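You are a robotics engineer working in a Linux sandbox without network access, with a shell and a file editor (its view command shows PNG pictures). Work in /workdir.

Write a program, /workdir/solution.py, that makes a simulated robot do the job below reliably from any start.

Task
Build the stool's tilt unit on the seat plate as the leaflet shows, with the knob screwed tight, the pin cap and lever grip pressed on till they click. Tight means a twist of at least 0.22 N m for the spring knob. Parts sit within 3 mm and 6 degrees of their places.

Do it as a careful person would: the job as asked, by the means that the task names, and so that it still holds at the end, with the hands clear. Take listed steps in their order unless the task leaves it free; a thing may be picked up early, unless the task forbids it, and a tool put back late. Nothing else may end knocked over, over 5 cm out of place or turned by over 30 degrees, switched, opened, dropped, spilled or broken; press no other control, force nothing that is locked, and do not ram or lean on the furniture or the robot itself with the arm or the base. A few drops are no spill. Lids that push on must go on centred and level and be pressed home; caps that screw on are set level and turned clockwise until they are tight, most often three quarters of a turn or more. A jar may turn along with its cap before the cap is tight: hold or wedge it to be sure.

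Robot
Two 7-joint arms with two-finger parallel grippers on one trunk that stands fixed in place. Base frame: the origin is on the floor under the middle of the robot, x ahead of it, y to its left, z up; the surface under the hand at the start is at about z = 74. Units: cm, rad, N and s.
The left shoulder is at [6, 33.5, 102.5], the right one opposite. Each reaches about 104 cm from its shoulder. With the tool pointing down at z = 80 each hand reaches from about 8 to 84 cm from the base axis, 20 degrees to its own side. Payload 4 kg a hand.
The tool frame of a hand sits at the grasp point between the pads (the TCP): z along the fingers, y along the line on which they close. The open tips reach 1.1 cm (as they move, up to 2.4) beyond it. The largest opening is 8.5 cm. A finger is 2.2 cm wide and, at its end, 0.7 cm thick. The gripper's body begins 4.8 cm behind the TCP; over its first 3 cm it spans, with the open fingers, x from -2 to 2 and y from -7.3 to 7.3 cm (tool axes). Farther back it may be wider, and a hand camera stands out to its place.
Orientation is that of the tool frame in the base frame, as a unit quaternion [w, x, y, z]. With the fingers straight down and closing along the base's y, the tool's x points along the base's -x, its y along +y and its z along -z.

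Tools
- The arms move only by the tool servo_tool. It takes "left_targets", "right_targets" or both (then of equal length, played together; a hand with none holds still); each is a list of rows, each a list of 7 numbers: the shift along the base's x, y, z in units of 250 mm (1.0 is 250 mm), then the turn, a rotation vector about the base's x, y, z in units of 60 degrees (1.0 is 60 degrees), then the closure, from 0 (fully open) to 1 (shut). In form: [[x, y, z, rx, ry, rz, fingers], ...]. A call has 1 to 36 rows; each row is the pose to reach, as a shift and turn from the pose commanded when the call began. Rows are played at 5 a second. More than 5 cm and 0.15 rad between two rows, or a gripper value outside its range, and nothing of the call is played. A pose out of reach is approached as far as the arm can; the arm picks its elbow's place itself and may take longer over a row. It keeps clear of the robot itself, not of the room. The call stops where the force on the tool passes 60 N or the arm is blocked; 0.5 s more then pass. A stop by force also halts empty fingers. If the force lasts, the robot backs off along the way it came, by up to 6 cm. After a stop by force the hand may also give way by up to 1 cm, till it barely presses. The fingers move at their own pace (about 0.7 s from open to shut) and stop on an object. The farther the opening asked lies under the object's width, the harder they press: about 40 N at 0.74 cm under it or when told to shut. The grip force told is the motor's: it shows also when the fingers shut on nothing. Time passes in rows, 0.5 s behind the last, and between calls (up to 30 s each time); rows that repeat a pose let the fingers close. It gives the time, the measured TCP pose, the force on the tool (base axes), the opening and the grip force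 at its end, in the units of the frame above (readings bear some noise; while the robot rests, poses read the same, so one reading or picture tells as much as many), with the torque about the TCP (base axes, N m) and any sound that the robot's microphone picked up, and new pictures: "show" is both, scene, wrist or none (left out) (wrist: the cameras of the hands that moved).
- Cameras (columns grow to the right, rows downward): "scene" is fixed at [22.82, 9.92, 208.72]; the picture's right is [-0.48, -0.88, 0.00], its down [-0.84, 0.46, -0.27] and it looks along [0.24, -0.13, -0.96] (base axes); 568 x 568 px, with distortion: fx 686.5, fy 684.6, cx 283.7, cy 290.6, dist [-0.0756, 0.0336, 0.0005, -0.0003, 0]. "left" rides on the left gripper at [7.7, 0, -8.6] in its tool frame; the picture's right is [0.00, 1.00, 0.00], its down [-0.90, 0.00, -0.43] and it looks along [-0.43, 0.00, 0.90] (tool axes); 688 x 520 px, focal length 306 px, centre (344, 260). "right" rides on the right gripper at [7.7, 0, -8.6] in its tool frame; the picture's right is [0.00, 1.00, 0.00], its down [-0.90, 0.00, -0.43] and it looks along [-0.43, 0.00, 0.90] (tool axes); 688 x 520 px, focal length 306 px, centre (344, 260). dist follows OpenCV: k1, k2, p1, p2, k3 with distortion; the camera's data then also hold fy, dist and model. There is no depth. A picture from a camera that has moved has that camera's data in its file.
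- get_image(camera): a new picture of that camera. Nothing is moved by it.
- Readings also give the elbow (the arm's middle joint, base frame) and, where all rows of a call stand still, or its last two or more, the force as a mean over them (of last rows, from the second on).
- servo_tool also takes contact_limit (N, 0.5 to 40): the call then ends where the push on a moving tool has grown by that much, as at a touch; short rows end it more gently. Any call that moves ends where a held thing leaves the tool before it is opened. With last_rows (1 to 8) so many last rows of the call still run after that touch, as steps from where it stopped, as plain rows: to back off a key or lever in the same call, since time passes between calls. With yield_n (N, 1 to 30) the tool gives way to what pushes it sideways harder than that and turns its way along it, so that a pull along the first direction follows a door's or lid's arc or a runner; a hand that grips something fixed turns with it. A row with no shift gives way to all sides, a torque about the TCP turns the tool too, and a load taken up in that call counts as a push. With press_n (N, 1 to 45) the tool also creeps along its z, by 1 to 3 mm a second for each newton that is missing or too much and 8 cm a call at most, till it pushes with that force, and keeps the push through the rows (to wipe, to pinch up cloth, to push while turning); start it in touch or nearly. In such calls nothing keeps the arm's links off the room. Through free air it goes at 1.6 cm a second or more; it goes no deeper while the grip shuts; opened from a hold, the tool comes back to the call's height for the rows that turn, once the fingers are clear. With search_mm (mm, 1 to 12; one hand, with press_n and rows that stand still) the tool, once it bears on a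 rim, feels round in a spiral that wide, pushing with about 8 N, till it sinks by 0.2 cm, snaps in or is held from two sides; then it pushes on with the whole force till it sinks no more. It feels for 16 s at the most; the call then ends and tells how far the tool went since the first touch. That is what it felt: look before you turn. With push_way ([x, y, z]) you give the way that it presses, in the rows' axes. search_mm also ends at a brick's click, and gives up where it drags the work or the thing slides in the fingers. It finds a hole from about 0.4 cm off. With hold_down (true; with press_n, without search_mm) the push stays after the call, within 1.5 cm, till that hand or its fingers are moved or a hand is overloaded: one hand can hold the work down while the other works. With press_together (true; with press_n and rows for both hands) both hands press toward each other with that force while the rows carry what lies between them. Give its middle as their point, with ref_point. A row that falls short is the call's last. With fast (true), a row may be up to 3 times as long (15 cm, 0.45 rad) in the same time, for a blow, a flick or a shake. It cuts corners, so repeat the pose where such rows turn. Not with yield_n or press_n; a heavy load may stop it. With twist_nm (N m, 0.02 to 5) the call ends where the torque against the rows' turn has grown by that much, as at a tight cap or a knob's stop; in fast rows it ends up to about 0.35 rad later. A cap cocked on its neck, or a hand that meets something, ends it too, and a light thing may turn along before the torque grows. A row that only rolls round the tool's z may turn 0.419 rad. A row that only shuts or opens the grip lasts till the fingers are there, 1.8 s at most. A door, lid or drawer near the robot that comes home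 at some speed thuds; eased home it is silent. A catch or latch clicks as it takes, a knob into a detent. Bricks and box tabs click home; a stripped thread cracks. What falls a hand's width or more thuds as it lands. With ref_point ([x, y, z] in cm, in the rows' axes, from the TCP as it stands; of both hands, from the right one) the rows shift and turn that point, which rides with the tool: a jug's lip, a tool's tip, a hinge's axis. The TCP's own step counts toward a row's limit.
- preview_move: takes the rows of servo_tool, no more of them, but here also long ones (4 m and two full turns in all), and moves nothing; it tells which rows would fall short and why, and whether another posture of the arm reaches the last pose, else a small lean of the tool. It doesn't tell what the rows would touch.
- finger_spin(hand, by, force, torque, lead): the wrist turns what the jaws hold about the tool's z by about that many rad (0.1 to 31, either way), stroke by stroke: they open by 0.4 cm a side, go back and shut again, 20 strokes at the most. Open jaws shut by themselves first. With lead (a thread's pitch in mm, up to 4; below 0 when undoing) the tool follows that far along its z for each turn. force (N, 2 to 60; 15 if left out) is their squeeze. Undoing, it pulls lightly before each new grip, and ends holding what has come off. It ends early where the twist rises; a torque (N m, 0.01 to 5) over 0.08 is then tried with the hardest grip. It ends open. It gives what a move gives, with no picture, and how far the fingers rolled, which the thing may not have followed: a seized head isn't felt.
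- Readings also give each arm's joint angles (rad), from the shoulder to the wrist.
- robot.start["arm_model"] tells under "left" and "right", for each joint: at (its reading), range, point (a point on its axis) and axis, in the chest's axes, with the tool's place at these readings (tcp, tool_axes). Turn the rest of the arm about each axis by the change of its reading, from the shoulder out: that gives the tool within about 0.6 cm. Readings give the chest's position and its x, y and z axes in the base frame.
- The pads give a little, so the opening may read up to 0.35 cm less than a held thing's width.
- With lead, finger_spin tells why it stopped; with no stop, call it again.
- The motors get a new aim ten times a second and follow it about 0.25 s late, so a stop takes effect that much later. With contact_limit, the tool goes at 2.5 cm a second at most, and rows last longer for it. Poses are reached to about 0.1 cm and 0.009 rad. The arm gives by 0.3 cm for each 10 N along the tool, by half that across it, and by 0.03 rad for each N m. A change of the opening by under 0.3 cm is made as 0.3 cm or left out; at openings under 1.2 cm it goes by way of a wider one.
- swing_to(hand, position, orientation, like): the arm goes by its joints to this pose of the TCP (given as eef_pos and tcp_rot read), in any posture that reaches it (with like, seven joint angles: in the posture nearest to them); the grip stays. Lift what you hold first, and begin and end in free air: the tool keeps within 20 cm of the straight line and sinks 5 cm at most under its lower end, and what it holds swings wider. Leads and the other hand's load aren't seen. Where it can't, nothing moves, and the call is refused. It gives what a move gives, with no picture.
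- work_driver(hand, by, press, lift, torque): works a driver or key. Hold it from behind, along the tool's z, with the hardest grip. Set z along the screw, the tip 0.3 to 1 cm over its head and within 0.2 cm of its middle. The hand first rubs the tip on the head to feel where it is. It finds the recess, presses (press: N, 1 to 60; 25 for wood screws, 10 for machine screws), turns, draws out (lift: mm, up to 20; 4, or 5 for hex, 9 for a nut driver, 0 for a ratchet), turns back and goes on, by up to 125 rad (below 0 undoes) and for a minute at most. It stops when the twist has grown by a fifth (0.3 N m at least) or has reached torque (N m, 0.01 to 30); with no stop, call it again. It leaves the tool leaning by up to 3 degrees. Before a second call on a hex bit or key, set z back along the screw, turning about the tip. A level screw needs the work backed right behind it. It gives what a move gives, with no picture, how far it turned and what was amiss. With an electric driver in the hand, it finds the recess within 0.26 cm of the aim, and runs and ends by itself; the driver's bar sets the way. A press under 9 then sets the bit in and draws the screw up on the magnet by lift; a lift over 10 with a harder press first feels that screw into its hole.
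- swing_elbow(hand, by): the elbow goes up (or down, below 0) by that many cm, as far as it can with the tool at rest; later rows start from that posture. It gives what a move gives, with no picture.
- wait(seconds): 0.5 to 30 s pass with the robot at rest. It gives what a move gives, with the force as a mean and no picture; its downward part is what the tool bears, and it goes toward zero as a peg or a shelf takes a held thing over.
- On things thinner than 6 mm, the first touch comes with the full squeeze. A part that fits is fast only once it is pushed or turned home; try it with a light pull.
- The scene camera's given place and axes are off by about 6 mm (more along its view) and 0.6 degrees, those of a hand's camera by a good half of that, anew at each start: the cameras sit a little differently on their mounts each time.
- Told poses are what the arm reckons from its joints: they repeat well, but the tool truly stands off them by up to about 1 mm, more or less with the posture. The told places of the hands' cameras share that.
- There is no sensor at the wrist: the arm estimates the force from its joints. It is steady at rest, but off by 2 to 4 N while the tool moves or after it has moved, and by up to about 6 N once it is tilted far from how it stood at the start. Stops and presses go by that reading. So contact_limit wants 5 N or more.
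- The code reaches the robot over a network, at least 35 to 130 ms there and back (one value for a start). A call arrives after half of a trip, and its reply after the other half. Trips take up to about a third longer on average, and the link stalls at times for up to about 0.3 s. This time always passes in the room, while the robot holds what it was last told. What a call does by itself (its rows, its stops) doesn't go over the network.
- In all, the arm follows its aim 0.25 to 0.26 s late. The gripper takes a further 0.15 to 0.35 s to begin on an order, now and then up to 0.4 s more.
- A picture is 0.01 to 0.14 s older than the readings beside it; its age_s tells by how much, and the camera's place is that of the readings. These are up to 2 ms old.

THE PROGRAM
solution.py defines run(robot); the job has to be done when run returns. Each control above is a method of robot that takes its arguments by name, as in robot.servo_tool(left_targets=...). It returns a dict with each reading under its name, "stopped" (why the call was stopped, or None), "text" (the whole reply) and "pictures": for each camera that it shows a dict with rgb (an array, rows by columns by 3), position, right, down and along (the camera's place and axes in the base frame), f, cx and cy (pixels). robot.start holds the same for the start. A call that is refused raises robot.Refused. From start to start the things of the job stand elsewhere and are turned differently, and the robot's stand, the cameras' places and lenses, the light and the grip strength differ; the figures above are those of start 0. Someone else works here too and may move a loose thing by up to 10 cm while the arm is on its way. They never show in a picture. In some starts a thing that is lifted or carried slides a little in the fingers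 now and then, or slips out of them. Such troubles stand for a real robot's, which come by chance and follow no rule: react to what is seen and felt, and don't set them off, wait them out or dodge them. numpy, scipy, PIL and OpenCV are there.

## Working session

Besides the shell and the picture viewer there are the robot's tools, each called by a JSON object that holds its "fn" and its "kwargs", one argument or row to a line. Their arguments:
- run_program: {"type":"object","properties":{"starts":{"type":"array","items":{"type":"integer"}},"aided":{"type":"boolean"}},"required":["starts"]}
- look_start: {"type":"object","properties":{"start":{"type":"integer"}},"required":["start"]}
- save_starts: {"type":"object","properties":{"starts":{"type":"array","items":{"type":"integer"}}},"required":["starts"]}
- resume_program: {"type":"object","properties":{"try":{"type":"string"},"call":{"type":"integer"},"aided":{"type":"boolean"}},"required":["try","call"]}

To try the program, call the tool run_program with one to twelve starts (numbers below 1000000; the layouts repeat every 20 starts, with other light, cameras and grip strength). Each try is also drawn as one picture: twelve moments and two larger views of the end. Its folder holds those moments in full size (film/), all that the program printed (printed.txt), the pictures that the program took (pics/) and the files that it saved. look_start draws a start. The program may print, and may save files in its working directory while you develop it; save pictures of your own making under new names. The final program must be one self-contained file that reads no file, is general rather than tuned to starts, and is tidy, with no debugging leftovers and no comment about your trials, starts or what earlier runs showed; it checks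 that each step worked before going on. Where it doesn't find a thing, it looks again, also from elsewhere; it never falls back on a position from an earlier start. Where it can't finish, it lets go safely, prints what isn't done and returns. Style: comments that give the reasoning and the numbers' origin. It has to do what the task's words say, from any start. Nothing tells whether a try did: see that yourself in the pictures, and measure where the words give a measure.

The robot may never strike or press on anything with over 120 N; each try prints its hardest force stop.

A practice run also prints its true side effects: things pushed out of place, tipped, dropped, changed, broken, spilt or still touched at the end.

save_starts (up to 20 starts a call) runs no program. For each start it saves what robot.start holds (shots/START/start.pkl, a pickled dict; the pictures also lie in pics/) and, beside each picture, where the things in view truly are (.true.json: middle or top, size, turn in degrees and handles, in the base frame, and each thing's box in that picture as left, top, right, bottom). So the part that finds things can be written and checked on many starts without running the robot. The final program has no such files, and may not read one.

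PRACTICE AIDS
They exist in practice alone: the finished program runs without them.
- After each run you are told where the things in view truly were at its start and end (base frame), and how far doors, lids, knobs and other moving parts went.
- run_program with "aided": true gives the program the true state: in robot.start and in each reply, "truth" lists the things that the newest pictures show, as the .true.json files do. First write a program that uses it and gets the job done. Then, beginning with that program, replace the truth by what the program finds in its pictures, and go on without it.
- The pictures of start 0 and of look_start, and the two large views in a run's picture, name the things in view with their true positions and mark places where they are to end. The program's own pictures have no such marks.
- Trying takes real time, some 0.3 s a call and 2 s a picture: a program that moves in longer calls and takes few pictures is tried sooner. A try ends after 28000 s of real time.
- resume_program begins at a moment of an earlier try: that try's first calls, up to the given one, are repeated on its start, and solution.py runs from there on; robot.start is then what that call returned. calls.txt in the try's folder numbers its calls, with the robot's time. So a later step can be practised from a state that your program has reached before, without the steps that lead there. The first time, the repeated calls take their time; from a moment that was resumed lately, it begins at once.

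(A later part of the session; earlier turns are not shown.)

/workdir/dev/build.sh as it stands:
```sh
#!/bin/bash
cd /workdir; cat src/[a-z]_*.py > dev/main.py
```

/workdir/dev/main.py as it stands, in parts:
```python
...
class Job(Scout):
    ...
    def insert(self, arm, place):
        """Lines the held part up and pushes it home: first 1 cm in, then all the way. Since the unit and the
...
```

```bash
cd /workdir && cat src/e_plan.py
```

```text
# ---------------------------------------------------------------- choosing grasps and paths

# Where along its own z a part is gripped, and how wide it is there.
ZONES = dict(stop=(-0.42, 0.42, 1.98), housing=(-1.5, 1.5, 5.2), pin=(3.15, 4.25, 1.78), cap=(-0.5, 0.8, 1.78),
             sleeve=(-1.85, 1.85, 3.4), seat=(-0.65, 0.05, 3.78), spring=(-1.8, 1.8, 3.07), disc=(-0.15, 0.15, 3.58),
             knob=(-1.25, 0.55, 4.55), rod=(-6.5, 1.5, 0.78), grip=(-1.8, 2.05, 1.76))
# The cradles under the parts that are supplied lying: from and to along the part. They are 2.4 wide and
# end 0.2 to 0.3 under its axis, so the fingertips only just clear them. The disc lies on a thin post.
CRADLES = dict(pin=[(2.3, 2.7), (-2.5, -2.1)], rod=[(4.5, 4.9), (-4.5, -4.1)], cap=[(-0.35, 0.35)],
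               grip=[(1.05, 1.45), (-1.45, -1.05)])
NARROW, WIDE = 0.8, 2.2  # how much wider than a part the fingers open, in a tight spot and in the open
GAP = 0.6  # between a part and what it is to go onto, when it is lined up


class Bench:
    """What stands on the table."""

    def __init__(self, plate):
        self.plate, self.leaflet = plate, Body(LEAFLET, plate.home)
        (x0, y0), (x1, y1) = BOARD
        rim = np.vstack([lattice(np.arange(x0, x1, 0.3), [y0, y1], [0]), lattice([x0], np.arange(y0, y1, 0.3), [0])])
        self.fixed = [apply(plate.home, rim)]
        self.loose, self.built = [], plate.riders
        self.tried = []  # the tool poses that the present step has used already

    def bodies(self, but=None):
        return [b for b in [self.plate, self.leaflet, *self.built, *self.loose] if b is not but]

    def points(self, but=None):
        """Points on all that stands out from the ground, and on the board's rim."""
        X = np.vstack([b.cloud() for b in self.bodies(but)])
        return np.vstack(self.fixed + [X[X[:, 2] > ground(self.plate, X) + 0.05]])

    def add_rest(self, part):
        """Notes the cradles or the post under a part that lies clear of the ground."""
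        floor, axis = ground(self.plate, part.T[:3, 3]), part.T[:3, 2]
        if part.cloud()[:, 2].min() > floor + 0.65:
            frame = pose(part.T[:3, 3], np.c_[unit(np.cross(axis, UP)), axis, UP])
            heights = np.linspace(floor - part.T[2, 3], -0.3, 5)
            for a, b in CRADLES.get(part.kind, ()):
                self.fixed.append(apply(frame, lattice(np.linspace(-1.2, 1.2, 9), np.linspace(a, b, 4), heights)))
            if part.kind == "disc":
                self.fixed.append(part.T[:3, 3] + lattice([-0.5, 0.5], [-0.5, 0.5], heights))

    def headroom(self, T, width):
        """How far a hand at T can go on along its z till it is about to touch the ground."""
        hand = Gripper.at(width)
        corners = apply(T, hand.corners)
        return (corners[:, 2] - ground(self.plate, corners) - hand.lift).min() / max(-T[2, 2], 0.1)

    def handicap(self, tool):
        """A cost for poses like those tried before, so that a second attempt differs from the first."""
        return sum(0.8 for T in self.tried
                   if norm((T - tool)[:3, 3]) < 3 and norm(rotvec(T[:3, :3] @ tool[:3, :3].T)) < rad(20))

    def free_spots(self, part):
        """Spots on the board, well apart, where a part can be put down with room for the hand."""
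        X = self.points(but=part)
        grid = apply(self.plate.home, lattice(np.arange(-16, 10), np.arange(-27, 28), [0]))
        ring = (part.shape.radius + 0.7) * unit(lattice([-1, 0, 1], [-1, 0, 1], [0]))
        level = (abs(ground(self.plate, grid[:, None] + ring) - grid[:, None, 2]) < 0.1).all(1)
        clear = cKDTree(X[X[:, 2] > grid[0, 2] + 0.4, :2]).query(grid[:, :2])[0] - part.shape.radius
        merit = np.where(level & (clear > 1), np.minimum(clear, 5) - 0.05 * grid[:, 0] - 0.04 * abs(grid[:, 1]), -np.inf)
        spots = []
        while len(spots) < 5 and merit.max() > -np.inf:
            spots.append(grid[merit.argmax()])
            merit[norm(grid - spots[-1], axis=1) < 9] = -np.inf
        return spots

    def route(self, hand, A, B, width, load=np.zeros((0, 3))):
        """A path from A to B that keeps hand and load (points in the tool frame) 1.2 cm off everything, and
        no higher, so that a part that slips out doesn't fall far. The tool turns as it would if the joints
        went straight to their goal, which keeps them within their ranges."""
        X, gripper = self.points(), Gripper.at(width)
        tree = cKDTree(X)
        qa, qb = (posture(hand, within_reach(hand, T, 73))[0] for T in (A, B))
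        reach = max(70.5, *(norm(T[:3, 3] - WRIST * T[:3, 2] - SHOULDER * [1, SIDE[hand], 1]) + 0.1 for T in (A, B)))
        shares = np.linspace(0, 1, int(max(norm(B[:3, 3] - A[:3, 3]) / 1.2, abs(qb - qa).max() / 0.08)) + 2)
        path = [A] + [pose((1 - s) * A[:3, 3] + s * B[:3, 3], tool_at(hand, qa + s * (qb - qa))[:3, :3])
                      for s in shares[1:-1]] + [B]
        raised = lambda T, z: within_reach(hand, pose([*T[:2, 3], z], T[:3, :3]), reach)

        def blocked(T):
            low = apply(T, np.vstack([gripper.corners, load]))
            return ((low[:, 2] < ground(self.plate, low) + 1.2).any() or gripper.touches(apply(inv(T), X), 1.2)
                    or (tree.query(apply(T, load), distance_upper_bound=1.2)[0] < 2).any())

        heights = []
        for T in path:
            heights.append(T[2, 3])
            while blocked(raised(T, heights[-1])) and heights[-1] < self.plate.T[2, 3] + 25:
                heights[-1] += 0.7
        heights = np.max([np.r_[heights[1:], 0], heights, np.r_[0, heights[:-1]]], axis=0)
        heights = np.minimum(np.maximum.accumulate(heights), np.maximum.accumulate(heights[::-1])[::-1])
        return [raised(T, z) for T, z in zip(path, heights)] + [B]


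class Place:
    """Where a part is to go on a base, and how. A grasp's tilt is the angle from the wrist's direction to the
    part's z, counted toward the camera."""

    def __init__(self, base, local, depth=0.9, way=-UP, tilt=None, hands=HANDS, strict=False, aside=False,
                 fall=0, settle=np.eye(4), backing=None):
        self.base, self.local, self.hands = base, local, hands
        self.depth, self.local_way = depth, way  # how far it goes in, and which way in the base's axes
        self.run = depth + GAP
        self.tilt, self.strict = tilt, strict  # the tilt that the camera likes; strict: no other will do
        self.aside = aside  # the hand keeps to its own side, since the other works opposite
        self.fall = fall  # how high above its place the part is let go
        self.settle = settle  # how it moves on from where it is put
        self.backing = backing  # a body and a point on it, where the left hand takes the push

    @property
    def T(self):
        return self.base.T @ self.local

    @property
    def way(self):
        return self.base.T[:3, :3] @ self.local_way

    def short(self, T):
        """How far a part at T has still to go."""
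        return (self.T[:3, 3] - T[:3, 3]) @ self.way

    def entered(self, T):
        aside = norm(np.cross(self.T[:3, 3] - T[:3, 3], self.way))
        return aside < 0.4 and -1.2 < self.short(T) < self.depth and abs(T[:3, 2] @ self.T[:3, 2]) > 0.96

    def guides(self, T):
        """Whether a part at T is so far in that the stud or the hole leads it."""
        return self.entered(T) and self.short(T) < self.depth - 0.5


class Plan:
    """A way to move a part to a place: the hand, the part's pose in it, the tool's poses at both ends, and
    the opening to come with."""

    def __init__(self, cost, part, place, hand, in_hand, pick, drop, opening):
        self.cost, self.part, self.place, self.hand = cost, part, place, hand
        self.in_hand, self.pick, self.drop, self.opening = in_hand, pick, drop, opening


def holds(kind, tilt):
    """Grasps at one tilt. For each, the part's pose in the tool frame as the tips just come level with
    it, and the cost of the grip at depths of 0, 0.05, 0.1 ... from there."""
    z0, z1, width = ZONES[kind]
    tip, depths = fingertip(width), np.arange(0, 3.5, 0.05)
    faces = lattice(np.arange(-8, 8.1, 0.25) if kind == "housing" else [0], [0], np.linspace(z0, z1, 41))
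    for spin in (0, np.pi) if kind == "housing" else (0,):
        R = turn((np.pi - tilt) * EY) @ turn(spin * UP)
        x, _, z = (faces @ R.T).T
        middle, half = (x.max() + x.min()) / 2, (x.max() - x.min()) / 2
        for side in middle + np.linspace(-1, 1, 5 + 2 * int(half * 1.5)) * (half + 0.7 - 0.6 * min(half / 2, 1)):
            under = abs(x - side) < 1.05
            first = z[under].min(initial=np.inf)
            inside = np.minimum(1.1 - abs(x[under] - side), depths[:, None] - (z[under] - first))
            if under.any() and (kind != "housing" or abs(side) < 5):  # held farther out, the housing droops
                best, length = inside.max(1), (inside > 0.05).sum(1) * (z1 - z0) / 41 / (8 if kind == "housing" else 1)
                cost = 0.3 / np.maximum(best, 0.01) + 2 * step(length / min(z1 - z0, 1.8), 1, 0) ** 2 + 0.1 * abs(side)
                yield pose([-side, 0, tip - first], R), np.where(best > 0.17, cost + 0.15 * depths, np.inf)


def stances(hand, kind, T, G, path):
    """The tool's poses that hold a part at T by G, turned about the part's axis, with their costs; the
    hand has to reach each of the shifts in `path` too."""
    found = []
    for spin in [0] if kind == "housing" else rad(np.arange(0, 360, 15 if abs(T[2, 2]) > 0.8 else 7.5)):
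        S = T @ pose(R=turn(spin * UP))
        tool = S @ inv(G)
        lean = angle(tool[:3, 2], -UP)
        if lean < 63 and abs(tool[2, 1]) < 0.72:
            strain = max(posture(hand, shifted(tool, shift))[1] for shift in path)
            if strain < 6:
                found.append((0.5 * strain + (lean / 50) ** 2 + 3 * tool[2, 1] ** 2, S))
    return sorted(found, key=lambda f: f[0])


def plan_move(bench, part, start, place, limit):
    """The cheapest grasp under the limit that suits the part both at `start` and at its place, or None."""
    kind, width, goal, best = part.kind, ZONES[part.kind][2], shifted(place.T, place.fall * UP), None
    points = bench.points(but=part)
    proud = part.shape.cloud[(norm(part.shape.cloud[:, :2], axis=1) > width / 2 + 0.1) & (kind != "housing")]
    around = lambda T: np.vstack([points[norm(points - T[:3, 3], axis=1) < 24], apply(T, proud)])
    here, there, corners = around(start), around(goal), Gripper.at(width).corners
    run = [-place.way * s for s in (0, place.run, place.run / 2)]
    room = lambda X, tool, w: Gripper.at(w).room(apply(inv(tool), X))
    lying = [start] + [start @ pose(R=turn(np.pi * EX))] * (kind in EITHER_WAY_UP)
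    options, known = [], {}
    for tilt in [place.tilt] if place.strict else range(-180, 180, 10):
        off = 0 if place.tilt is None else min(abs((tilt - place.tilt + 180) % 360 - 180) / 35, 1.5)
        for hand, T, (G, costs) in itertools.product(place.hands, lying, holds(kind, rad(tilt))):
            options.append((off + costs.min(), hand, T, G, off + costs))
    for bound, hand, T, G, costs in sorted(options, key=lambda o: o[0]):
        grip_cost = lambda depth: costs[:max(int(depth / 0.05) + 1, 1)].min()
        ends = []
        for end, at, path in (("drop", goal, run[:2]), (id(T), T, [0, 3 * UP])):
            key = hand, end, tuple(G[:3, :3].round(3).flat), round(G[0, 3] / 2)
            if key not in known:
                known[key] = stances(hand, kind, at, G, path) if bound < limit and all(ends) else []
            ends.append(known[key])
        if not all(ends):
            continue
        drops, picks = [], []
        for found, stands, least in ((drops, ends[0], ends[1][0][0]), (picks, ends[1], ends[0][0][0])):
            for cost, S in stands:
                if bound + cost + least > limit:
                    break
                tool = S @ inv(G)
                cost, depth = cost + bench.handicap(tool), bench.headroom(tool, width)
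                if cost + least + grip_cost(depth) > limit or any(
                        c + grip_cost(d) < cost + grip_cost(depth) + 0.1 for c, d, *_ in found):
                    continue
                if found is picks:
                    depth = min(depth, *(room(here, tool, width + w) for w in (0, NARROW)))
                    found.append((cost + 0.7, depth, tool, width + NARROW))
                    found.append((cost, min(depth, room(here, tool, width + WIDE)), tool, width + WIDE))
                    continue
                over = 1.5 - 0.2 * corners[:, 2] - SIDE[hand] * apply(inv(bench.plate.T) @ tool, corners)[:, 1]
                over = max(over.max(), 0) * place.aside  # how far it reaches into the other hand's side
                if over < 1:
                    depth = min(depth, room(there, tool, width + NARROW), *(room(there, shifted(tool, s), width) for s in run))
                    found.append((cost + 3 * over, depth, tool))
            if not any(grip_cost(f[1]) < limit for f in found):
                break
        for (a, room_a, drop), (b, room_b, pick, opening) in itertools.product(drops, picks):
            cost = grip_cost(min(room_a, room_b))
            if a + b + cost < limit:
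                limit, deeper = a + b + cost, pose(0.05 * np.argmax(costs == cost) * UP)
                best = Plan(limit, part, place, hand, inv(deeper) @ G, pick @ deeper, drop @ deeper, opening)
    return best


def stopovers(bench, part, place):
    """Places on the board from which a part may be gripped anew: set as in the unit, or on its side."""
    attitudes, goal = [], place.T[:3, :3]
    if part.kind == "housing" or goal[2, 2] > 0.9:
        attitudes += [goal] + [goal @ turn(np.pi / 2 * axis) for axis in (EX, -EX, EY, -EY)[:2 if part.kind == "housing" else 4]
                               if part.T[2, 2] < 0.7 and part.kind not in ("disc", "seat")]
    else:
        attitudes += [goal, turn(np.pi / 2 * UP) @ goal]
    for fall, R, spot in itertools.product((0, 0.7), attitudes, bench.free_spots(part)):
        T = pose(spot - (part.shape.cloud @ R.T)[:, 2].min() * UP, R)
        yield Place(bench.leaflet, inv(bench.leaflet.T) @ T, fall=fall)


def plan_fetch(bench, kind, place):
    """The next move that brings a part of this kind to its place: straight there, or else to a stopover."""
    parts, best, limit = [part for part in bench.loose if part.kind == kind], None, 7.0
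    for part in parts:
        best = plan_move(bench, part, part.T, place, limit) or best
        limit = best.cost if best else limit
    for part in parts:
        for stopover in stopovers(bench, part, place):
            if limit < 4.5:  # good enough
                return best
            second = plan_move(bench, part, stopover.T, place, limit - 1.5)
            first = second and plan_move(bench, part, part.T, stopover, limit - 1.5)
            if first:
                best, limit = first, max(first.cost, second.cost) + 1.5
    # A part that lies upside down takes two stopovers, the first on its side.
    turns = (plan_move(bench, part, part.T, stopover, limit) for part in parts for stopover in stopovers(bench, part, place)
             if stopover.T[2, 2] > part.T[2, 2] + 0.5)
    return best or next(filter(None, turns), None)


def plan_room(bench, kind):
    """A move that takes the nearest neighbour away from a part that the fingers can't get at."""
    pairs = [(cKDTree(part.cloud()).query(other.cloud())[0].min(), other) for part in bench.loose if part.kind == kind
             for other in bench.loose if other is not part]
    for distance, other in sorted(pairs, key=lambda p: p[0]):
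        for spot in bench.free_spots(other) if distance < 5 and not oddness(bench.plate, other.kind, other.T) else ():
            T = pose(spot + (other.T[2, 3] - other.cloud()[:, 2].min()) * UP, other.T[:3, :3])
            plan = plan_move(bench, other, other.T, Place(bench.leaflet, inv(bench.leaflet.T) @ T), 7.0)
            if plan and norm(spot - other.T[:3, 3]) > 6:
                return plan


def plan_touch(bench, hand, point, way, lean):
    """A pose in which an edge of the shut fingertips bears on `point` along `way`, with the wrist leaning
    out to the hand's own side by `lean` degrees or more."""
    gripper, X, options = Gripper.at(0), bench.points(), []
    X = X[((X - point) @ way < -0.25) | (norm(X - point, axis=1) > 3)]  # all but the face to be touched
    X = X[X[:, 2] > bench.plate.T[2, 3] + SHEET + 0.1]
    for yaw, ahead, out in itertools.product((90, 270), range(0, 41, 10), range(lean, lean + 31, 10)):
        R = bench.plate.T[:3, :3] @ turn(-rad(ahead) * EY) @ aimed(yaw, 0, -out * SIDE[hand])
        corners = gripper.corners @ R.T
        T = pose(point - corners[corners @ way > (corners @ way).max() - 0.02].mean(0), R)
        inward = -(SIDE[hand] * corners @ bench.plate.T[:3, 1]).min()
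        options.append((posture(hand, T)[1] + (ahead / 30) ** 2 + (out - lean) / 20 + inward / 2, T))
    for cost, T in sorted(options, key=lambda o: o[0]):
        if cost < 12 and not any(gripper.touches(apply(inv(shifted(T, z * UP - 0.5 * way)), X), 0.3) for z in (0, 2, 4, 7)):
            return T
    raise Trouble("there is no room to steady the unit")
```

```bash
cd /workdir && sed -n 1,290p src/g_job.py
```

```text
# ---------------------------------------------------------------- looking and moving about

KIT = ("housing", "stop", "stop", "stop", "cap", "spring", "pin", "knob", "grip", "disc", "seat", "rod", "sleeve")
TABLE = 74.0  # the surface under the hands at the start, roughly; a touch on the plate gives the true height
FOUND = 0.35  # the least quality of a fit that is believed


def correction(kind, T, goal):
    """The move that brings a part from T to the goal; a round one isn't turned about its axis."""
    way = goal[:3, 2] * (np.sign(goal[:3, 2] @ T[:3, 2]) if kind in EITHER_WAY_UP else 1)
    R = goal[:3, :3] @ T[:3, :3].T if kind == "housing" else swing(T[:3, 2], way)
    return pose(goal[:3, 3] - R @ T[:3, 3], R)


def camera_at(eye, R):
    return pose(eye - R @ CAMERA[:3, 3], R)


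class Scout:
    """The two arms, and what their cameras find on the table."""

    def __init__(self, robot):
        self.robot, self.arms = robot, {hand: Arm(robot, hand) for hand in HANDS}
        self.plate = Body(Shape(PLATE.solids[0]), pose((TABLE + BOARD_THICK) * UP), (1, 1, 0.3, 1e-4, 1e-4, 0.05))
        self.bench = None

    def overhead(self, arm, T):
        """The pose raised so far that a swing, which may sink by 5 cm, stays above the 12 cm of the unit."""
        lowest = apply(T, Gripper.at(OPEN).corners)[:, 2].min()
        return within_reach(arm.hand, shifted(T, max(self.plate.T[2, 3] + 17 - lowest, 0) * UP), 69.5)

    def rise(self, arm):
        if arm.steadying is not None:
            arm.nudge(-1.5 * arm.steadying, 0.5)
            arm.steadying = None
        top = self.overhead(arm, arm.aim)
        if top[2, 3] > arm.aim[2, 3] + 0.1:
            arm.line(top, 4)

    def park(self, arm):
        if not arm.parked:
            self.rise(arm)
            arm.swing_to(pose([40, 42 * SIDE[arm.hand], 102], aimed(30 * SIDE[arm.hand])))
            arm.parked = True

    def go(self, arm, T, opening):
        """Takes the empty hand to T, from above; the other makes room unless it is at work."""
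        other = self.arms[OTHER[arm.hand]]
        if other.held is None and other.steadying is None:
            self.park(other)
        self.rise(arm)
        arm.asked, arm.parked = min(opening, OPEN), False
        arm.swing_to(self.overhead(arm, T))
        if arm.line(T, 3, rest=2):
            raise Trouble("the hand met something on its way down")

    def picture(self, arm):
        reply = self.robot.get_image(camera=arm.hand)
        return View(reply["pictures"][arm.hand], arm.hand, arm.width, arm.mount)

    def look(self, arm, T):
        self.go(arm, T, OPEN)
        return self.picture(arm)

    def survey(self, arm):
        """Five pictures of this hand's half of the board. The camera turns a lot between them, so that
        they also tell how it sits on the hand."""
        s = SIDE[arm.hand]
        return [self.look(arm, camera_at(apply(self.plate.T, [x, y * s, z]), aimed(yaw * s, lean_x, lean_y * s)))
                for x, y, z, yaw, lean_x, lean_y in ((-20, 22, 32, 10, 0, 0), (-3, 22, 32, 10, 8, 0),
                                                     (-4, -10, 28, 110, 15, -12), (-2, 16, 27, 240, 15, -15),
                                                     (-10, 16, 30, 200, 0, 0))]

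    def first_sight(self, arm):
        """A picture of the plate, and its rough pose from it."""
        height = self.plate.T[2, 3]
        for x, y in ((46, 4), (50, -12), (50, 20), (58, 4)):
            view = self.look(arm, camera_at(np.array([x, y, height + 37]), aimed(10)))
            self.plate.T = find_plate([view], height + SHEET)
            adjust([view], [self.plate], (12, 8, 6, 4, 3, 2), cameras=MOUNT_SLACK)
            note("plate", self.plate.T[:3, 3], agreement([view], self.plate))
            if agreement([view], self.plate)[0] > 0.45:
                return view
        raise Trouble("the seat plate is nowhere to be seen")

    def touch_plate(self, arm):
        """The board's height, from a light touch on a bare corner of the plate."""
        above = lambda z: pose(apply(self.plate.T, [-5, 6, SHEET + fingertip(0) + z]), aimed(200))
        self.go(arm, above(2), 0)
        if not arm.line(above(-2), 0.15, contact_limit=6):
            raise Trouble("the fingers did not find the seat plate")
        return arm.T[2, 3] - fingertip(0) - SHEET

    def take_stock(self):
        """Finds the plate, the cameras' true seats and the parts."""
        plate, (left, right) = self.plate, self.arms.values()
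        views = [self.first_sight(left), *self.survey(left)]
        plate.T[2, 3], plate.slack[2] = self.touch_plate(left), 0.001
        views += self.survey(right)
        adjust(views, [plate], (20, 16, 12, 8, 6, 4, 3), cameras=ARM_SLACK, mounts=True)
        plate.shape = PLATE
        adjust(views, [plate], (4, 3, 2, 2, 1.5, 1.5), cameras=ARM_SLACK, mounts=True)
        note("calibrated", plate.T[:3, 3], agreement(views, plate), left.mount, right.mount, views=views)
        if agreement(views, plate)[0] < 0.5:
            raise Trouble("the pictures do not agree on the seat plate")
        plate.home, plate.slack = plate.T.copy(), np.array([0.3, 0.3, 1e-4, 1e-4, 1e-4, 0.03])
        self.bench = Bench(plate)
        for kind in KIT:
            part, score = find(views, plate, kind, self.bench.bodies())
            note("found", kind, part and apply(inv(plate.T), part.T[:3, 3]), part and part.T[:3, 2], score)
            if score > FOUND:
                part.doubtful = oddness(plate, kind, part.T) > 0  # a slanting one needs a closer look
                self.bench.loose.append(part)
                self.bench.add_rest(part)

    def close_ups(self, point, count=3, height=22, yaws=range(0, 360, 20)):
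        """Pictures of a spot on the table from several sides, 24 degrees off the plumb line."""
        X, poses, views = self.bench.points(), [], []
        for arm, yaw in itertools.product(self.arms.values(), yaws):
            R = aimed(yaw)
            T = camera_at(np.r_[point[:2], self.plate.T[2, 3] + height] + 0.45 * height * R[:, 0], R)
            for _ in range(6):
                T = within_reach(arm.hand, T, 69.5)
                if not Gripper.at(OPEN).touches(apply(inv(T), X), 2.5):
                    poses.append((posture(arm.hand, T)[1] + angle(T[:3, 2], -UP) / 20, arm, T))
                    break
                T = shifted(T, 2 * UP)
        for _ in range(count):
            alike = lambda T: sum(step(angle(T[:3, 0], view.tool[:3, 0]), 100, 0) for view in views)
            _, arm, T = min(poses, key=lambda p: p[0] + 5 * alike(p[2]) + 1.5 * p[1].parked)
            views.append(self.look(arm, T))
        return views

    def locate(self, view, held=(), anew=False):
        """Updates the pose of the unit, which stands loose on the board; tells whether the picture shows it."""
        others, before, fits = [*self.bench.bodies(), *held], self.plate.T.copy(), []
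        start = find_plate([view], before[2, 3] + SHEET) if anew else before
        for first in ((), (10, 8, 6, 4), (26, 20, 15, 11, 8, 6, 4)):
            self.plate.move_to(start)
            view.error[:] = 0
            view.place()
            adjust([view], [self.plate], (*first, 3, 2, 1.5, 1.5), others, cameras=ARM_SLACK)
            fits.append((agreement([view], self.plate, others)[0], self.plate.T, view.error.copy()))
            if fits[-1][0] > 0.62:
                break
        score, T, error = max(fits, key=lambda f: f[0])
        note("unit", score, len(fits), apply(inv(self.plate.home), T[:3, 3])[:2], np.degrees(rotvec(T[:3, :3] @ self.plate.home[:3, :3].T))[2])
        seen = score > 0.48
        self.plate.move_to(T if seen else before)
        view.error = error * seen
        view.place()
        return seen

    def find_unit(self):
        """A picture from above that shows where the unit stands now."""
        for height in (26, 32, 38):
            view, = self.close_ups(self.plate.T[:3, 3], 1, height)
            if self.locate(view) or self.locate(view, anew=True):
                return view
        raise Trouble("the unit is nowhere to be seen")

    def search(self, kind, place, part=None):
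        """Finds a part that isn't where it was: round that spot first, and then all over the board and
        beside it. It may also lie on the housing, or part of the way into its place. Returns it."""
        others, spot = self.bench.bodies(but=part), (part or place).T[:3, 3]
        floors = (0, DECK) if any(p.kind == "housing" for p in self.bench.built) else (0,)

        def best(views):
            found, score = max([find(views, self.plate, kind, others, floor) for floor in floors]
                               + [find_entered(views, self.plate, kind, place, others)], key=lambda f: f[1])
            note("search", kind, score, found and found.T[:3, 3] - spot, found and found.T[:3, 2], views=views, bodies=found and [found])
            return found, score

        for stage, pictures in enumerate([
                lambda: self.close_ups(spot), *[lambda arm=arm: self.survey(arm) for arm in self.arms.values()],
                *[lambda y=y: self.close_ups(apply(self.plate.home, [8, y, 0]), height=28) for y in (22, -22, -38)]]):
            found, score = best(pictures())
            if score > FOUND - 0.1 and (stage or norm((found.T[:3, 3] - spot)[:2]) > 7):  # seen only from afar
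                found, score = best(self.close_ups(found.T[:3, 3]))
            if score > FOUND + 0.05:
                self.bench.loose[:] = [p for p in self.bench.loose if p is not part] + [found]
                return found
        raise Trouble(f"the {kind} is nowhere to be seen")


# ---------------------------------------------------------------- the job

STEPS = ("stop on the stud", "right stop", "left stop", "housing", "pivot pin", "pin cap", "lift sleeve", "spring seat",
         "spring", "disc", "knob", "lever rod", "lever grip")
PRESSED = ("cap", "grip")
HOVER = 5.0  # how far short of a grasp the part is looked at once more
SQUEEZE = dict(stop=0.35)  # rubber would shut its own hole; other parts are gripped 1 cm under their width
SEATED = 0.45  # short of its place by less, a part is past every rim that could hold it up
# A blocked part is tried again to these sides: first where the one picture is least sure, along its sight.
# The narrowest entry, the grip's, is 0.3 wide.
DODGES = [(0.2, 0), (-0.2, 0), (0, 0.2), (0, -0.2), (0.42, 0), (-0.42, 0)]


class Job(Scout):
    def pick(self, plan):
        """Grips a part and tells whether the fingers hold it; if it has been moved, they don't try."""
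        part, arm, width = plan.part, self.arms[plan.hand], ZONES[plan.part.kind][2]
        self.bench.tried.append(plan.pick)
        self.go(arm, plan.pick @ pose(-HOVER * UP), plan.opening)
        view = self.picture(arm)
        seen, score = find_near(view, self.plate, part, self.bench.bodies(but=part))
        note("hover", part.kind, seen.T[:3, 3] - part.T[:3, 3], score, view=view, bodies=[seen])
        part.doubtful = score < FOUND
        if part.doubtful:
            return False
        pick, moved = correction(part.kind, part.T, seen.T) @ plan.pick, norm(seen.T[:3, 3] - part.T[:3, 3])
        part.T = seen.T
        if moved > 0.4:
            self.bench.tried.pop()
            return False
        part.doubtful = True
        arm.line(pick @ pose(-2.5 * UP), 1.5)
        if arm.line(pick, 0.5, rest=1, contact_limit=10):
            arm.line(arm.aim @ pose(-0.15 * UP))
        for _ in range(3 if norm(arm.T[:3, 3] - pick[:3, 3]) < 0.45 else 0):
            arm.grip(width - SQUEEZE.get(part.kind, 1.0))
            excess = arm.width - width
            note("grip", arm.width, width, arm.reply[arm.hand + "_grasp_force"], arm.force)
            if arm.gripping and -0.25 < excess < 0.15:  # pads and rubber give
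                self.bench.loose.remove(part)
                arm.held, arm.in_hand, arm.taken_at = part, inv(arm.T) @ pick @ plan.in_hand, arm.aim
                arm.in_hand[1, 3] = 0
                return True
            arm.grip(plan.opening)
            if excess < 0.15 or part.kind not in CRADLES:
                break
            arm.nudge(0.1 * UP, rest=1)  # the tips have caught the cradle
        arm.line(arm.aim @ pose(-HOVER * UP), 1.5)
        return False

    def carry(self, arm, T):
        arm.nudge(1.5 * UP, 0.7)
        path = self.bench.route(arm.hand, arm.aim, T, arm.width, apply(arm.in_hand, arm.held.shape.cloud))
        if arm.play([P for A, B in zip([arm.aim] + path, path) for P in between(A, B, 2)] + [T] * 2):
            raise Trouble(f"the arm was stopped while it carried the {arm.held.kind}")
        note("carried", arm.T[:3, 3] - T[:3, 3], np.degrees(norm(rotvec(arm.T[:3, :3] @ T[:3, :3].T))), arm.q)

    def let_go(self, arm):
        """Opens the fingers just enough and draws them off the part."""
        part, arm.held = arm.held, None
        part.T, part.doubtful = arm.T @ arm.in_hand, True
        self.bench.loose.append(part)
        arm.grip(ZONES[part.kind][2] + NARROW)
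        arm.line(arm.aim @ pose(-4 * UP), 1, rest=2)

    def put_down(self, arm, T):
        self.carry(arm, shifted(T, 2 * UP))
        arm.nudge(-2.1 * UP, 0.3, contact_limit=6)
        note("put", arm.T[:3, 3] - T[:3, 3], arm.force)
        self.let_go(arm)

    def take(self, kind, place):
        """Gets a part into a hand in a grasp that suits its place, if need be by way of stopovers. Returns the
        plan, or None and the part if it has dropped into its place by itself."""
        for _ in range(10):
            parts = [p for p in self.bench.loose if p.kind == kind]
            for part in parts or [None]:
                if part is None or part.doubtful:
                    part = self.search(kind, place, part)
                if place.entered(part.T) and place.short(part.T) < SEATED and kind != "knob":
                    return None, part
            plan = plan_fetch(self.bench, kind, place) or plan_room(self.bench, kind)
            if plan is None:
                part.doubtful = True
                raise Trouble(f"the fingers can't get at the {kind}")
            note("plan", plan.part.kind, plan.hand, plan.cost, plan.in_hand[:3, 3], plan.in_hand[:3, 2], plan.place is place or plan.place.local[:3, 3])
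            if self.pick(plan):
                if plan.place is place:
                    return plan, plan.part
                self.put_down(self.arms[plan.hand], plan.drop)
        raise Trouble(f"the {kind} could not be gripped")

    def sight(self, arm, place, slide=-UP, guided=False):
        """The held part's pose, from one picture of both it and the unit, and the line of sight to it."""
        view, kind = self.picture(arm), arm.held.kind
        held = Part(kind, view.tool @ arm.in_hand)
        if not self.locate(view, [held]):
            note("lost", view=view, bodies=[held, self.plate, *self.bench.built])
            raise Trouble("the unit is not where it stood")
        if place.base is not self.plate:
            adjust([view], [place.base], (4, 3, 2, 1.5), [held, *self.bench.bodies()])
        held, score = find_held(view, self.plate, Part(kind, view.tool @ arm.in_hand), self.bench.bodies(), slide, guided)
        G = inv(view.tool) @ held.T
```

```bash
cd /workdir && sed -n 291,560p src/g_job.py; cat dev/rec.py
```

```text
        note("sight", kind, "in hand", G[:3, 3] - arm.in_hand[:3, 3], np.degrees(rotvec(G[:3, :3] @ arm.in_hand[:3, :3].T)),
             score, "short", place.short(held.T), view=view, bodies=[held, self.plate, *self.bench.built])
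        if score < 0.3:
            raise Trouble(f"the {kind} can't be made out between the fingers")
        arm.in_hand = G
        return held.T, unit(held.T[:3, 3] - view.eye)

    def insert(self, arm, place):
        """Lines the held part up and pushes it home: first 1 cm in, then all the way. Since the unit and the
        part may both give way to a push, it is a picture that tells how far the part got."""
        kind, dodges, aside = arm.held.kind, iter(DODGES), np.zeros(3)
        T, ray = self.sight(arm, place, guided=place.guides(arm.T @ arm.in_hand))
        start = lambda: correction(kind, T, shifted(place.T, aside - place.way * min(place.short(T), place.run))) @ arm.T
        if not place.entered(T):
            arm.line(start(), 0.7, rest=2, contact_limit=10)
            T, ray = self.sight(arm, place)
        first = unit(ray - place.way * (ray @ place.way))
        for _ in range(len(DODGES) + 4):
            if place.entered(T) and place.short(T) < SEATED:
                return
            short, guided = min(place.short(T), place.run), place.guides(T)
            goal = place.depth - 1 if place.depth > 2.5 and not guided else 0
            arm.line(start(), 0.5, rest=1, contact_limit=15)
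            arm.nudge(place.way * (short - goal + 0.25), 0.35, rest=2, contact_limit=8)
            note("in", goal, arm.force, arm.reply["stopped"], arm.width, sounds(arm.reply))
            T, _ = self.sight(arm, place, -place.way, guided)
            if place.short(T) > goal + SEATED or not place.entered(T):
                dodge = next(dodges, None)
                if dodge is None:
                    break
                aside, guided = dodge[0] * first + dodge[1] * np.cross(place.way, first), place.guides(T)
                arm.line(shifted(arm.T, -place.way * max(GAP, 0 if guided else place.run - place.short(T))), 0.35, rest=2)
                T, _ = self.sight(arm, place, guided=guided)
        raise Trouble(f"the {kind} does not go in")

    def withdraw(self, arm, place):
        """Draws a part back that doesn't go home, and tells whether it is free. One that is over half way in
        stays where it is, since pulling on a jammed part would drag the unit along."""
        T = arm.T @ arm.in_hand
        if place.entered(T) and place.short(T) < min(place.depth / 2, 2):
            return False
        arm.nudge(-place.way * max(place.run + 1 - place.short(T), 0), 0.5, rest=2, contact_limit=15)
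        T = arm.T @ arm.in_hand
        self.locate(self.picture(arm), [Part(arm.held.kind, T)])
        return not place.entered(T)

    def check(self, part, place, arm):
        """Makes sure that the part sits in its place: from where the hand stands, else from other sides."""
        others, T, part.doubtful = self.bench.bodies(but=part), place.T @ place.settle, True
        if part.kind == "rod":  # seen along its length, it would look the same above or below its hole
            looks = [lambda h=h: self.close_ups(T[:3, 3], 2, h, (-20, 0, 20, 160, 180, 200)) for h in (20, 26)]
        else:
            looks = [lambda: [self.picture(arm) if arm else self.find_unit()], lambda: self.close_ups(T[:3, 3], height=26)]
        for look in looks:
            views = look()
            self.locate(views[-1])
            adjust(views, [self.plate], (3, 2, 1.5), [part, *others], cameras=ARM_SLACK)
            T = place.T @ place.settle
            free = Part(part.kind, T, (0.15, 0.15, 0.15, 0.015, 0.015, 0.02))
            adjust(views, [free], (4, 3, 2, 1.5), others)
            score, off = quality(views, self.plate, free, others), free.T[:3, 3] - T[:3, 3]
            note("placed", part.kind, off, angle(free.T[:3, 2], T[:3, 2]), score, view=views[-1], views=views if len(views) > 1 else None, bodies=[free, self.plate, *self.bench.built])
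            if score > FOUND and norm(off) < 0.4:
                # It rests on the parts below, which give its height and its slope better than a picture does.
                part.T, part.slack = T, np.array([0.05, 0.05, 0.002, 0.0005, 0.0005, 0.01])
                adjust(views, [part], (4, 3, 2, 1.5), others)
                return
        raise Trouble(f"the {part.kind} does not sit in its place")

    def steady(self, arm):
        """Presses the plate onto the board, so that it can't turn along with the knob."""
        T = plan_touch(self.bench, arm.hand, apply(self.plate.T, [5, 6 * SIDE[arm.hand], SHEET]), -UP, 40)
        self.go(arm, shifted(T, 1.0 * UP), 0)
        arm.steadying = -UP
        arm.nudge(-1.5 * UP, 0.2, contact_limit=6)
        arm.play([arm.aim] * 8, press_n=10, push_way=[0, 0, -1], hold_down=True)
        note("steady", arm.T[:3, 3] - T[:3, 3], arm.force)

    def back(self, arm, body, point):
        """Sets the shut fingertips against a point that faces this hand's side."""
        way = -self.plate.T[:3, 1] * SIDE[arm.hand]
        T = plan_touch(self.bench, arm.hand, apply(body.T, point), way, 30)
        self.go(arm, shifted(T, 3 * UP - way), 0)
        arm.steadying = way
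        if arm.line(shifted(T, -way), 1, contact_limit=10):
            raise Trouble("the fingers met something beside the unit")
        arm.line(shifted(T, -0.05 * way), 0.3, rest=1, contact_limit=8)
        note("back", arm.T[:3, 3] - T[:3, 3], arm.force)

    def squeeze(self, force):
        left, right = self.arms.values()
        before = left.T, right.T
        reply = self.robot.servo_tool(left_targets=left.rows([left.aim] * 10), right_targets=right.rows([right.aim] * 10),
                                      press_n=force, press_together=True, ref_point=((left.T - right.T)[:3, 3] / 2).tolist())
        for arm in left, right:
            arm.read(reply)
            arm.aim = arm.T
        note("squeeze", force, left.T[:3, 3] - before[0][:3, 3], right.T[:3, 3] - before[1][:3, 3], left.force, right.force, sounds(reply), reply["stopped"])
        return norm((left.T - right.T)[:3, 3])

    def click(self, part, place):
        """Presses a cap or grip home between the fingertips of both hands, harder and harder till it snaps.
        The pads alone would let it slide at 20 N, and the loose plate would at 8 N."""
        left, right = self.arms.values()
        if left.steadying is None:
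            self.back(left, *place.backing)
        self.back(right, part, [0, 0, part.shape.cloud[:, 2].min()])
        span = norm((left.T - right.T)[:3, 3])
        for force in (10, 20, 25, 30, 35, 40, 45):
            if span - self.squeeze(force) > 1.2 or right.snapped or right.reply["stopped"]:
                break
        self.squeeze(2)
        self.rise(right)
        self.rise(left)
        if not right.snapped:
            raise Trouble(f"the {part.kind} did not click")

    def screw(self, arm, place):
        """Turns the knob down its thread, of 1.25 mm pitch, to 0.4 N m: the 0.22 asked, with a margin for the
        wrist's estimate. The 0.7 cm of thread take about three calls."""
        knob, T = arm.held, arm.T @ arm.in_hand
        arm.held = None  # the fingers open between the strokes
        try:
            if norm(arm.in_hand[:2, 3]) > 0.15 or angle(arm.T[:3, 2], -UP) > 2:  # the wrist has to turn about the stud
                arm.grip(ZONES["knob"][2] + NARROW)
                arm.line(pose([*place.T[:2, 3], arm.T[2, 3]], swing(arm.T[:3, 2], -UP) @ arm.T[:3, :3]), 0.5, rest=1)
            for _ in range(6):
                stopped = arm.read(self.robot.finger_spin(hand=arm.hand, by=31, force=25, torque=0.4, lead=1.25))["stopped"]
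                arm.aim = arm.T
                note("spin", (arm.T @ arm.in_hand)[2, 3] - (place.T @ place.settle)[2, 3], arm.force, arm.width, sounds(arm.reply))
                if stopped:
                    break
        finally:
            arm.held, arm.in_hand = knob, inv(arm.T) @ T
            self.let_go(arm)
        if "twist" not in (stopped or ""):
            raise Trouble("the knob did not come tight")

    def bring(self, plan):
        """Takes the held part into its place, with the other hand's help where it is needed, and lets go."""
        arm, part, place = self.arms[plan.hand], plan.part, plan.place
        if not place.entered(part.T):
            self.carry(arm, shifted(plan.drop, -place.way * (place.run + 2) + (1 + place.way[2]) * UP))
        self.bench.tried.append(plan.drop)
        if place.backing:
            self.back(self.arms["left"], *place.backing)
        if part.kind == "knob":
            self.steady(self.arms[OTHER[arm.hand]])
        try:
            self.insert(arm, place)
        except Trouble:
            if not arm.gripping or self.withdraw(arm, place):
                raise
        if part.kind == "knob":
            self.screw(arm, place)
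        else:
            self.let_go(arm)

    def fit(self, kind, place):
        """One step of the leaflet, from fetching the part to the look at it in its place."""
        plan, part = self.take(kind, place)
        if plan:
            self.bring(plan)
        self.check(part, place, plan and self.arms[plan.hand])
        to_press = kind in PRESSED and not self.arms["right"].snapped
        if to_press:
            self.click(part, place)
        self.bench.loose.remove(part)
        self.bench.built.append(part)
        for arm in self.arms.values():
            if arm.steadying is not None:
                self.rise(arm)
        if to_press:
            self.find_unit()  # the squeeze shifts it

    def free_hands(self):
        """Takes the hands off the unit, and puts a part that is still held back where it came from."""
        for arm in self.arms.values():
            if arm.steadying is not None:
                self.park(arm)
        for arm in self.arms.values():
            if arm.held and arm.gripping:
                try:
                    self.put_down(arm, arm.taken_at)
                except Trouble:
                    pass  # it slipped out on the way, and will be looked for
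            if arm.held:
                self.let_go(arm)

    def build(self):
        """Works through the leaflet. After a trouble the hands are freed and the step is tried anew."""
        built, troubles, tried, upset = self.bench.built, [0] * len(STEPS), [[] for _ in STEPS], False
        while len(built) < len(STEPS):
            k = len(built)
            note("== STEP", k, STEPS[k], job=not upset and self)
            kind, place = self.place(k)
            self.bench.tried = tried[k]
            if kind in PRESSED and not troubles[k]:
                self.arms["right"].snapped = False
            try:
                if upset:
                    self.free_hands()
                    self.find_unit()
                if upset and kind in PRESSED:  # the pin or rod may have been pulled along: look at it first
                    built[-1].doubtful = False
                    self.bench.loose.append(built.pop())
                else:
                    self.fit(kind, place)
                upset = False
            except (Trouble, self.robot.Refused) as trouble:
                note("TROUBLE", trouble, [sounds(a.reply) for a in self.arms.values()])
                troubles[k], upset = troubles[k] + 1, True
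                if troubles[k] > 5:
                    raise

    def place(self, k):
        """The leaflet's steps. The heights follow from stacking the parts on the sheet; the depths
        reach from where a part first meets the stud, a peg or a hole to its place."""
        plate, built = self.plate, {part.kind: part for part in self.bench.built}
        pin, housing, rod = (built.get(kind) for kind in ("pin", "housing", "rod"))
        on_stud = lambda z, depth, tilt=20, **more: Place(plate, pose([STUD_X, 0, z]), depth, tilt=tilt, **more)
        on_peg = lambda y: Place(plate, pose([PEG_X, y, SHEET + 0.5]), tilt=20)
        behind_rod = housing, [LEVER_X, 2.6, 0]
        return [("stop", on_stud(SHEET + 0.5, 10.5, 35)), ("stop", on_peg(-PEG_Y)), ("stop", on_peg(PEG_Y)),
                ("housing", Place(plate, pose([-0.5, 0, PIVOT_Z]), 9.5, tilt=10)),
                ("pin", Place(plate, pose([0, -0.06, PIVOT_Z], ALONG_Y), 7.4, -EY, 70, ["left"], aside=True)),
                ("cap", Place(pin, pose([0, 0, -3.9]), 1.2, UP, -110, ["right"], aside=True, backing=(pin, [0, 0, 4.3]))),
                ("sleeve", Place(housing, pose([POCKET_X, 0, 1.1]), 2.4, tilt=20)),
                ("seat", on_stud(DECK + 0.7, 6.5)), ("spring", on_stud(DECK + 2.8, 5.7)),
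                ("disc", on_stud(DECK + 4.95, 1.7)),
                # The knob rests on the thread's start, 0.7 above the disc.
                ("knob", on_stud(DECK + 7.1, 0.7, 0, strict=True, settle=pose(-0.7 * UP))),
                # The rod droops by the play in its hole: one degree.
                ("rod", Place(housing, pose([LEVER_X, -5.4, 0], ALONG_Y), 4.2, EY, -100, ["right"], aside=True,
                              backing=behind_rod, settle=pose(0.09 * EY, turn(rad(1) * EX)))),
                ("grip", Place(rod, pose([0, 0, -7.1]), 2.1, UP, -100, ["right"], backing=behind_rod))][k]


def run(robot):
    job = Job(robot)
    try:
        job.take_stock()
        job.build()
    except (Trouble, robot.Refused) as trouble:
        print(f"Stopped, because {trouble}. Not done: {', '.join(STEPS[len(job.plate.riders):])}.")
    try:
        job.free_hands()
        for arm in job.arms.values():
            job.park(arm)
    except (Trouble, robot.Refused) as trouble:
        print(f"The hands could not be parked, because {trouble}.")


def sounds(reply):
    return [line for line in reply["text"].splitlines() if not line.startswith(("left_", "right_", "chest", "t:", "stops so", "left joints", "right joints"))]


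def note(*a, **k):
    pass
"""recording wrapper for development"""
import pickle, numpy as np, time
np.set_printoptions(suppress=True,linewidth=200,precision=3)
class Rec:
    def __init__(s,robot,n0=0):
        s.r=robot; s.start=robot.start; s.Refused=robot.Refused; s.n=n0; s.truth=robot.start.get('truth'); s.log=open('log.txt','w')
    def __getattr__(s,k):
        if k.startswith('__'): raise AttributeError(k)
        f=getattr(s.r,k)
        def g(**kw):
            try: r=f(**kw)
            except s.Refused as e: s.log.write(f'-- REFUSED {k} {e}\n'); raise
            s.n+=1
            if r.get('truth'): s.truth=r['truth']
            short={a:(f'{len(b)} rows to {np.round(np.array(b[-1])*[25,25,25,60,60,60,1],2).tolist()}' if 'targets' in a else b) for a,b in kw.items()}
            s.log.write(f"## {s.n} {k} {short} stopped={r.get('stopped')}\n{r['text']}\n"); s.log.flush()
            return r
        return g
def hook(M):
    init=M.View.__init__
    def new(s,picture,hand,width,mount):
        init(s,picture,hand,width,mount); s.raw=({k:v for k,v in picture.items()},hand,width)
    M.View.__init__=new

import os, json, cv2
class Dev:
    """notes with overlays, state dumps for resuming"""
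    def __init__(s,M,robot,n0=0):
        s.M=M; s.rec=Rec(robot,n0); s.k=0; s.out=open('notes.txt','w'); hook(M); M.note=s.note; s.t0=time.time()
    def note(s,*a,view=None,bodies=None,views=None,job=None,**k):
        import tools
        if job: s.save(job,f'_step{a[1]}')
        if views is not None:
            pickle.dump([(v.raw,v.mount,v.error) for v in views],open(f'vs{s.rec.n:03d}.pkl','wb'))
            if bodies: cv2.imwrite(f'o{s.rec.n:03d}_{a[0]}.jpg',np.hstack([tools.overlay(v,bodies,half=max(50,2*bodies[0].shape.radius*14),size=300) for v in views[:3]]))
        f=lambda x: round(float(x),2) if isinstance(x,(float,np.floating)) else tuple(f(y) for y in x) if isinstance(x,tuple) else x.round(2) if isinstance(x,np.ndarray) else x
        tag=''
        if view is not None:
            s.k+=1; tag=f'<o{s.rec.n:03d}>'
            cv2.imwrite(f'o{s.rec.n:03d}_{a[0]}.jpg',tools.overlay(view,bodies,half=max(60,min(250,1.7*bodies[0].shape.radius*view.f[0]/max(s.M.apply(view.back,bodies[0].T[:3,3])[2],3))),size=400))
            pickle.dump((view.raw,view.mount,view.error,[(getattr(b,'kind','plate'),b.T) for b in bodies]),open(f'v{s.rec.n:03d}.pkl','wb'))
        print(f'[{s.rec.n} {time.time()-s.t0:.0f}s]',*[f(x) for x in a],tag,flush=True,file=s.out)
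    def save(s,job,name=''):
        M=s.M; names={id(v):k for k,v in M.SHAPES.items()}; names[id(M.PLATE)]='PLATE'; names[id(M.LEAFLET)]='LEAFLET'
        class P(pickle.Pickler):
            def persistent_id(p,o):
                if o is s.rec: return 'robot'
                if isinstance(o,M.Shape): return names[id(o)]
                if isinstance(o,M.View): return 'view'
        for a in job.arms.values(): a.reply={k:v for k,v in a.reply.items() if k!='pictures'}
        P(open(f'state{s.rec.n:03d}{name}.pkl','wb')).dump(job)
    def load(s,path):
        M=s.M
        class U(pickle.Unpickler):
            def persistent_load(u,k): return s.rec if k=='robot' else None if k=='view' else getattr(M,k) if k in('PLATE','LEAFLET') else M.SHAPES[k]
        return U(open(path,'rb')).load()
```

```bash
cd /workdir && bash dev/build.sh && python -c "
import sys; sys.path.insert(0,'dev'); import main" && ls runs | tail -15
```

```text
026_start40
026_start42
026_start45
027_start43
027_start44
027_start46
027_start47
027_start48
027_start49
027_start51
027_start53
027_start54
027_start55
027_start56
027_start58
```

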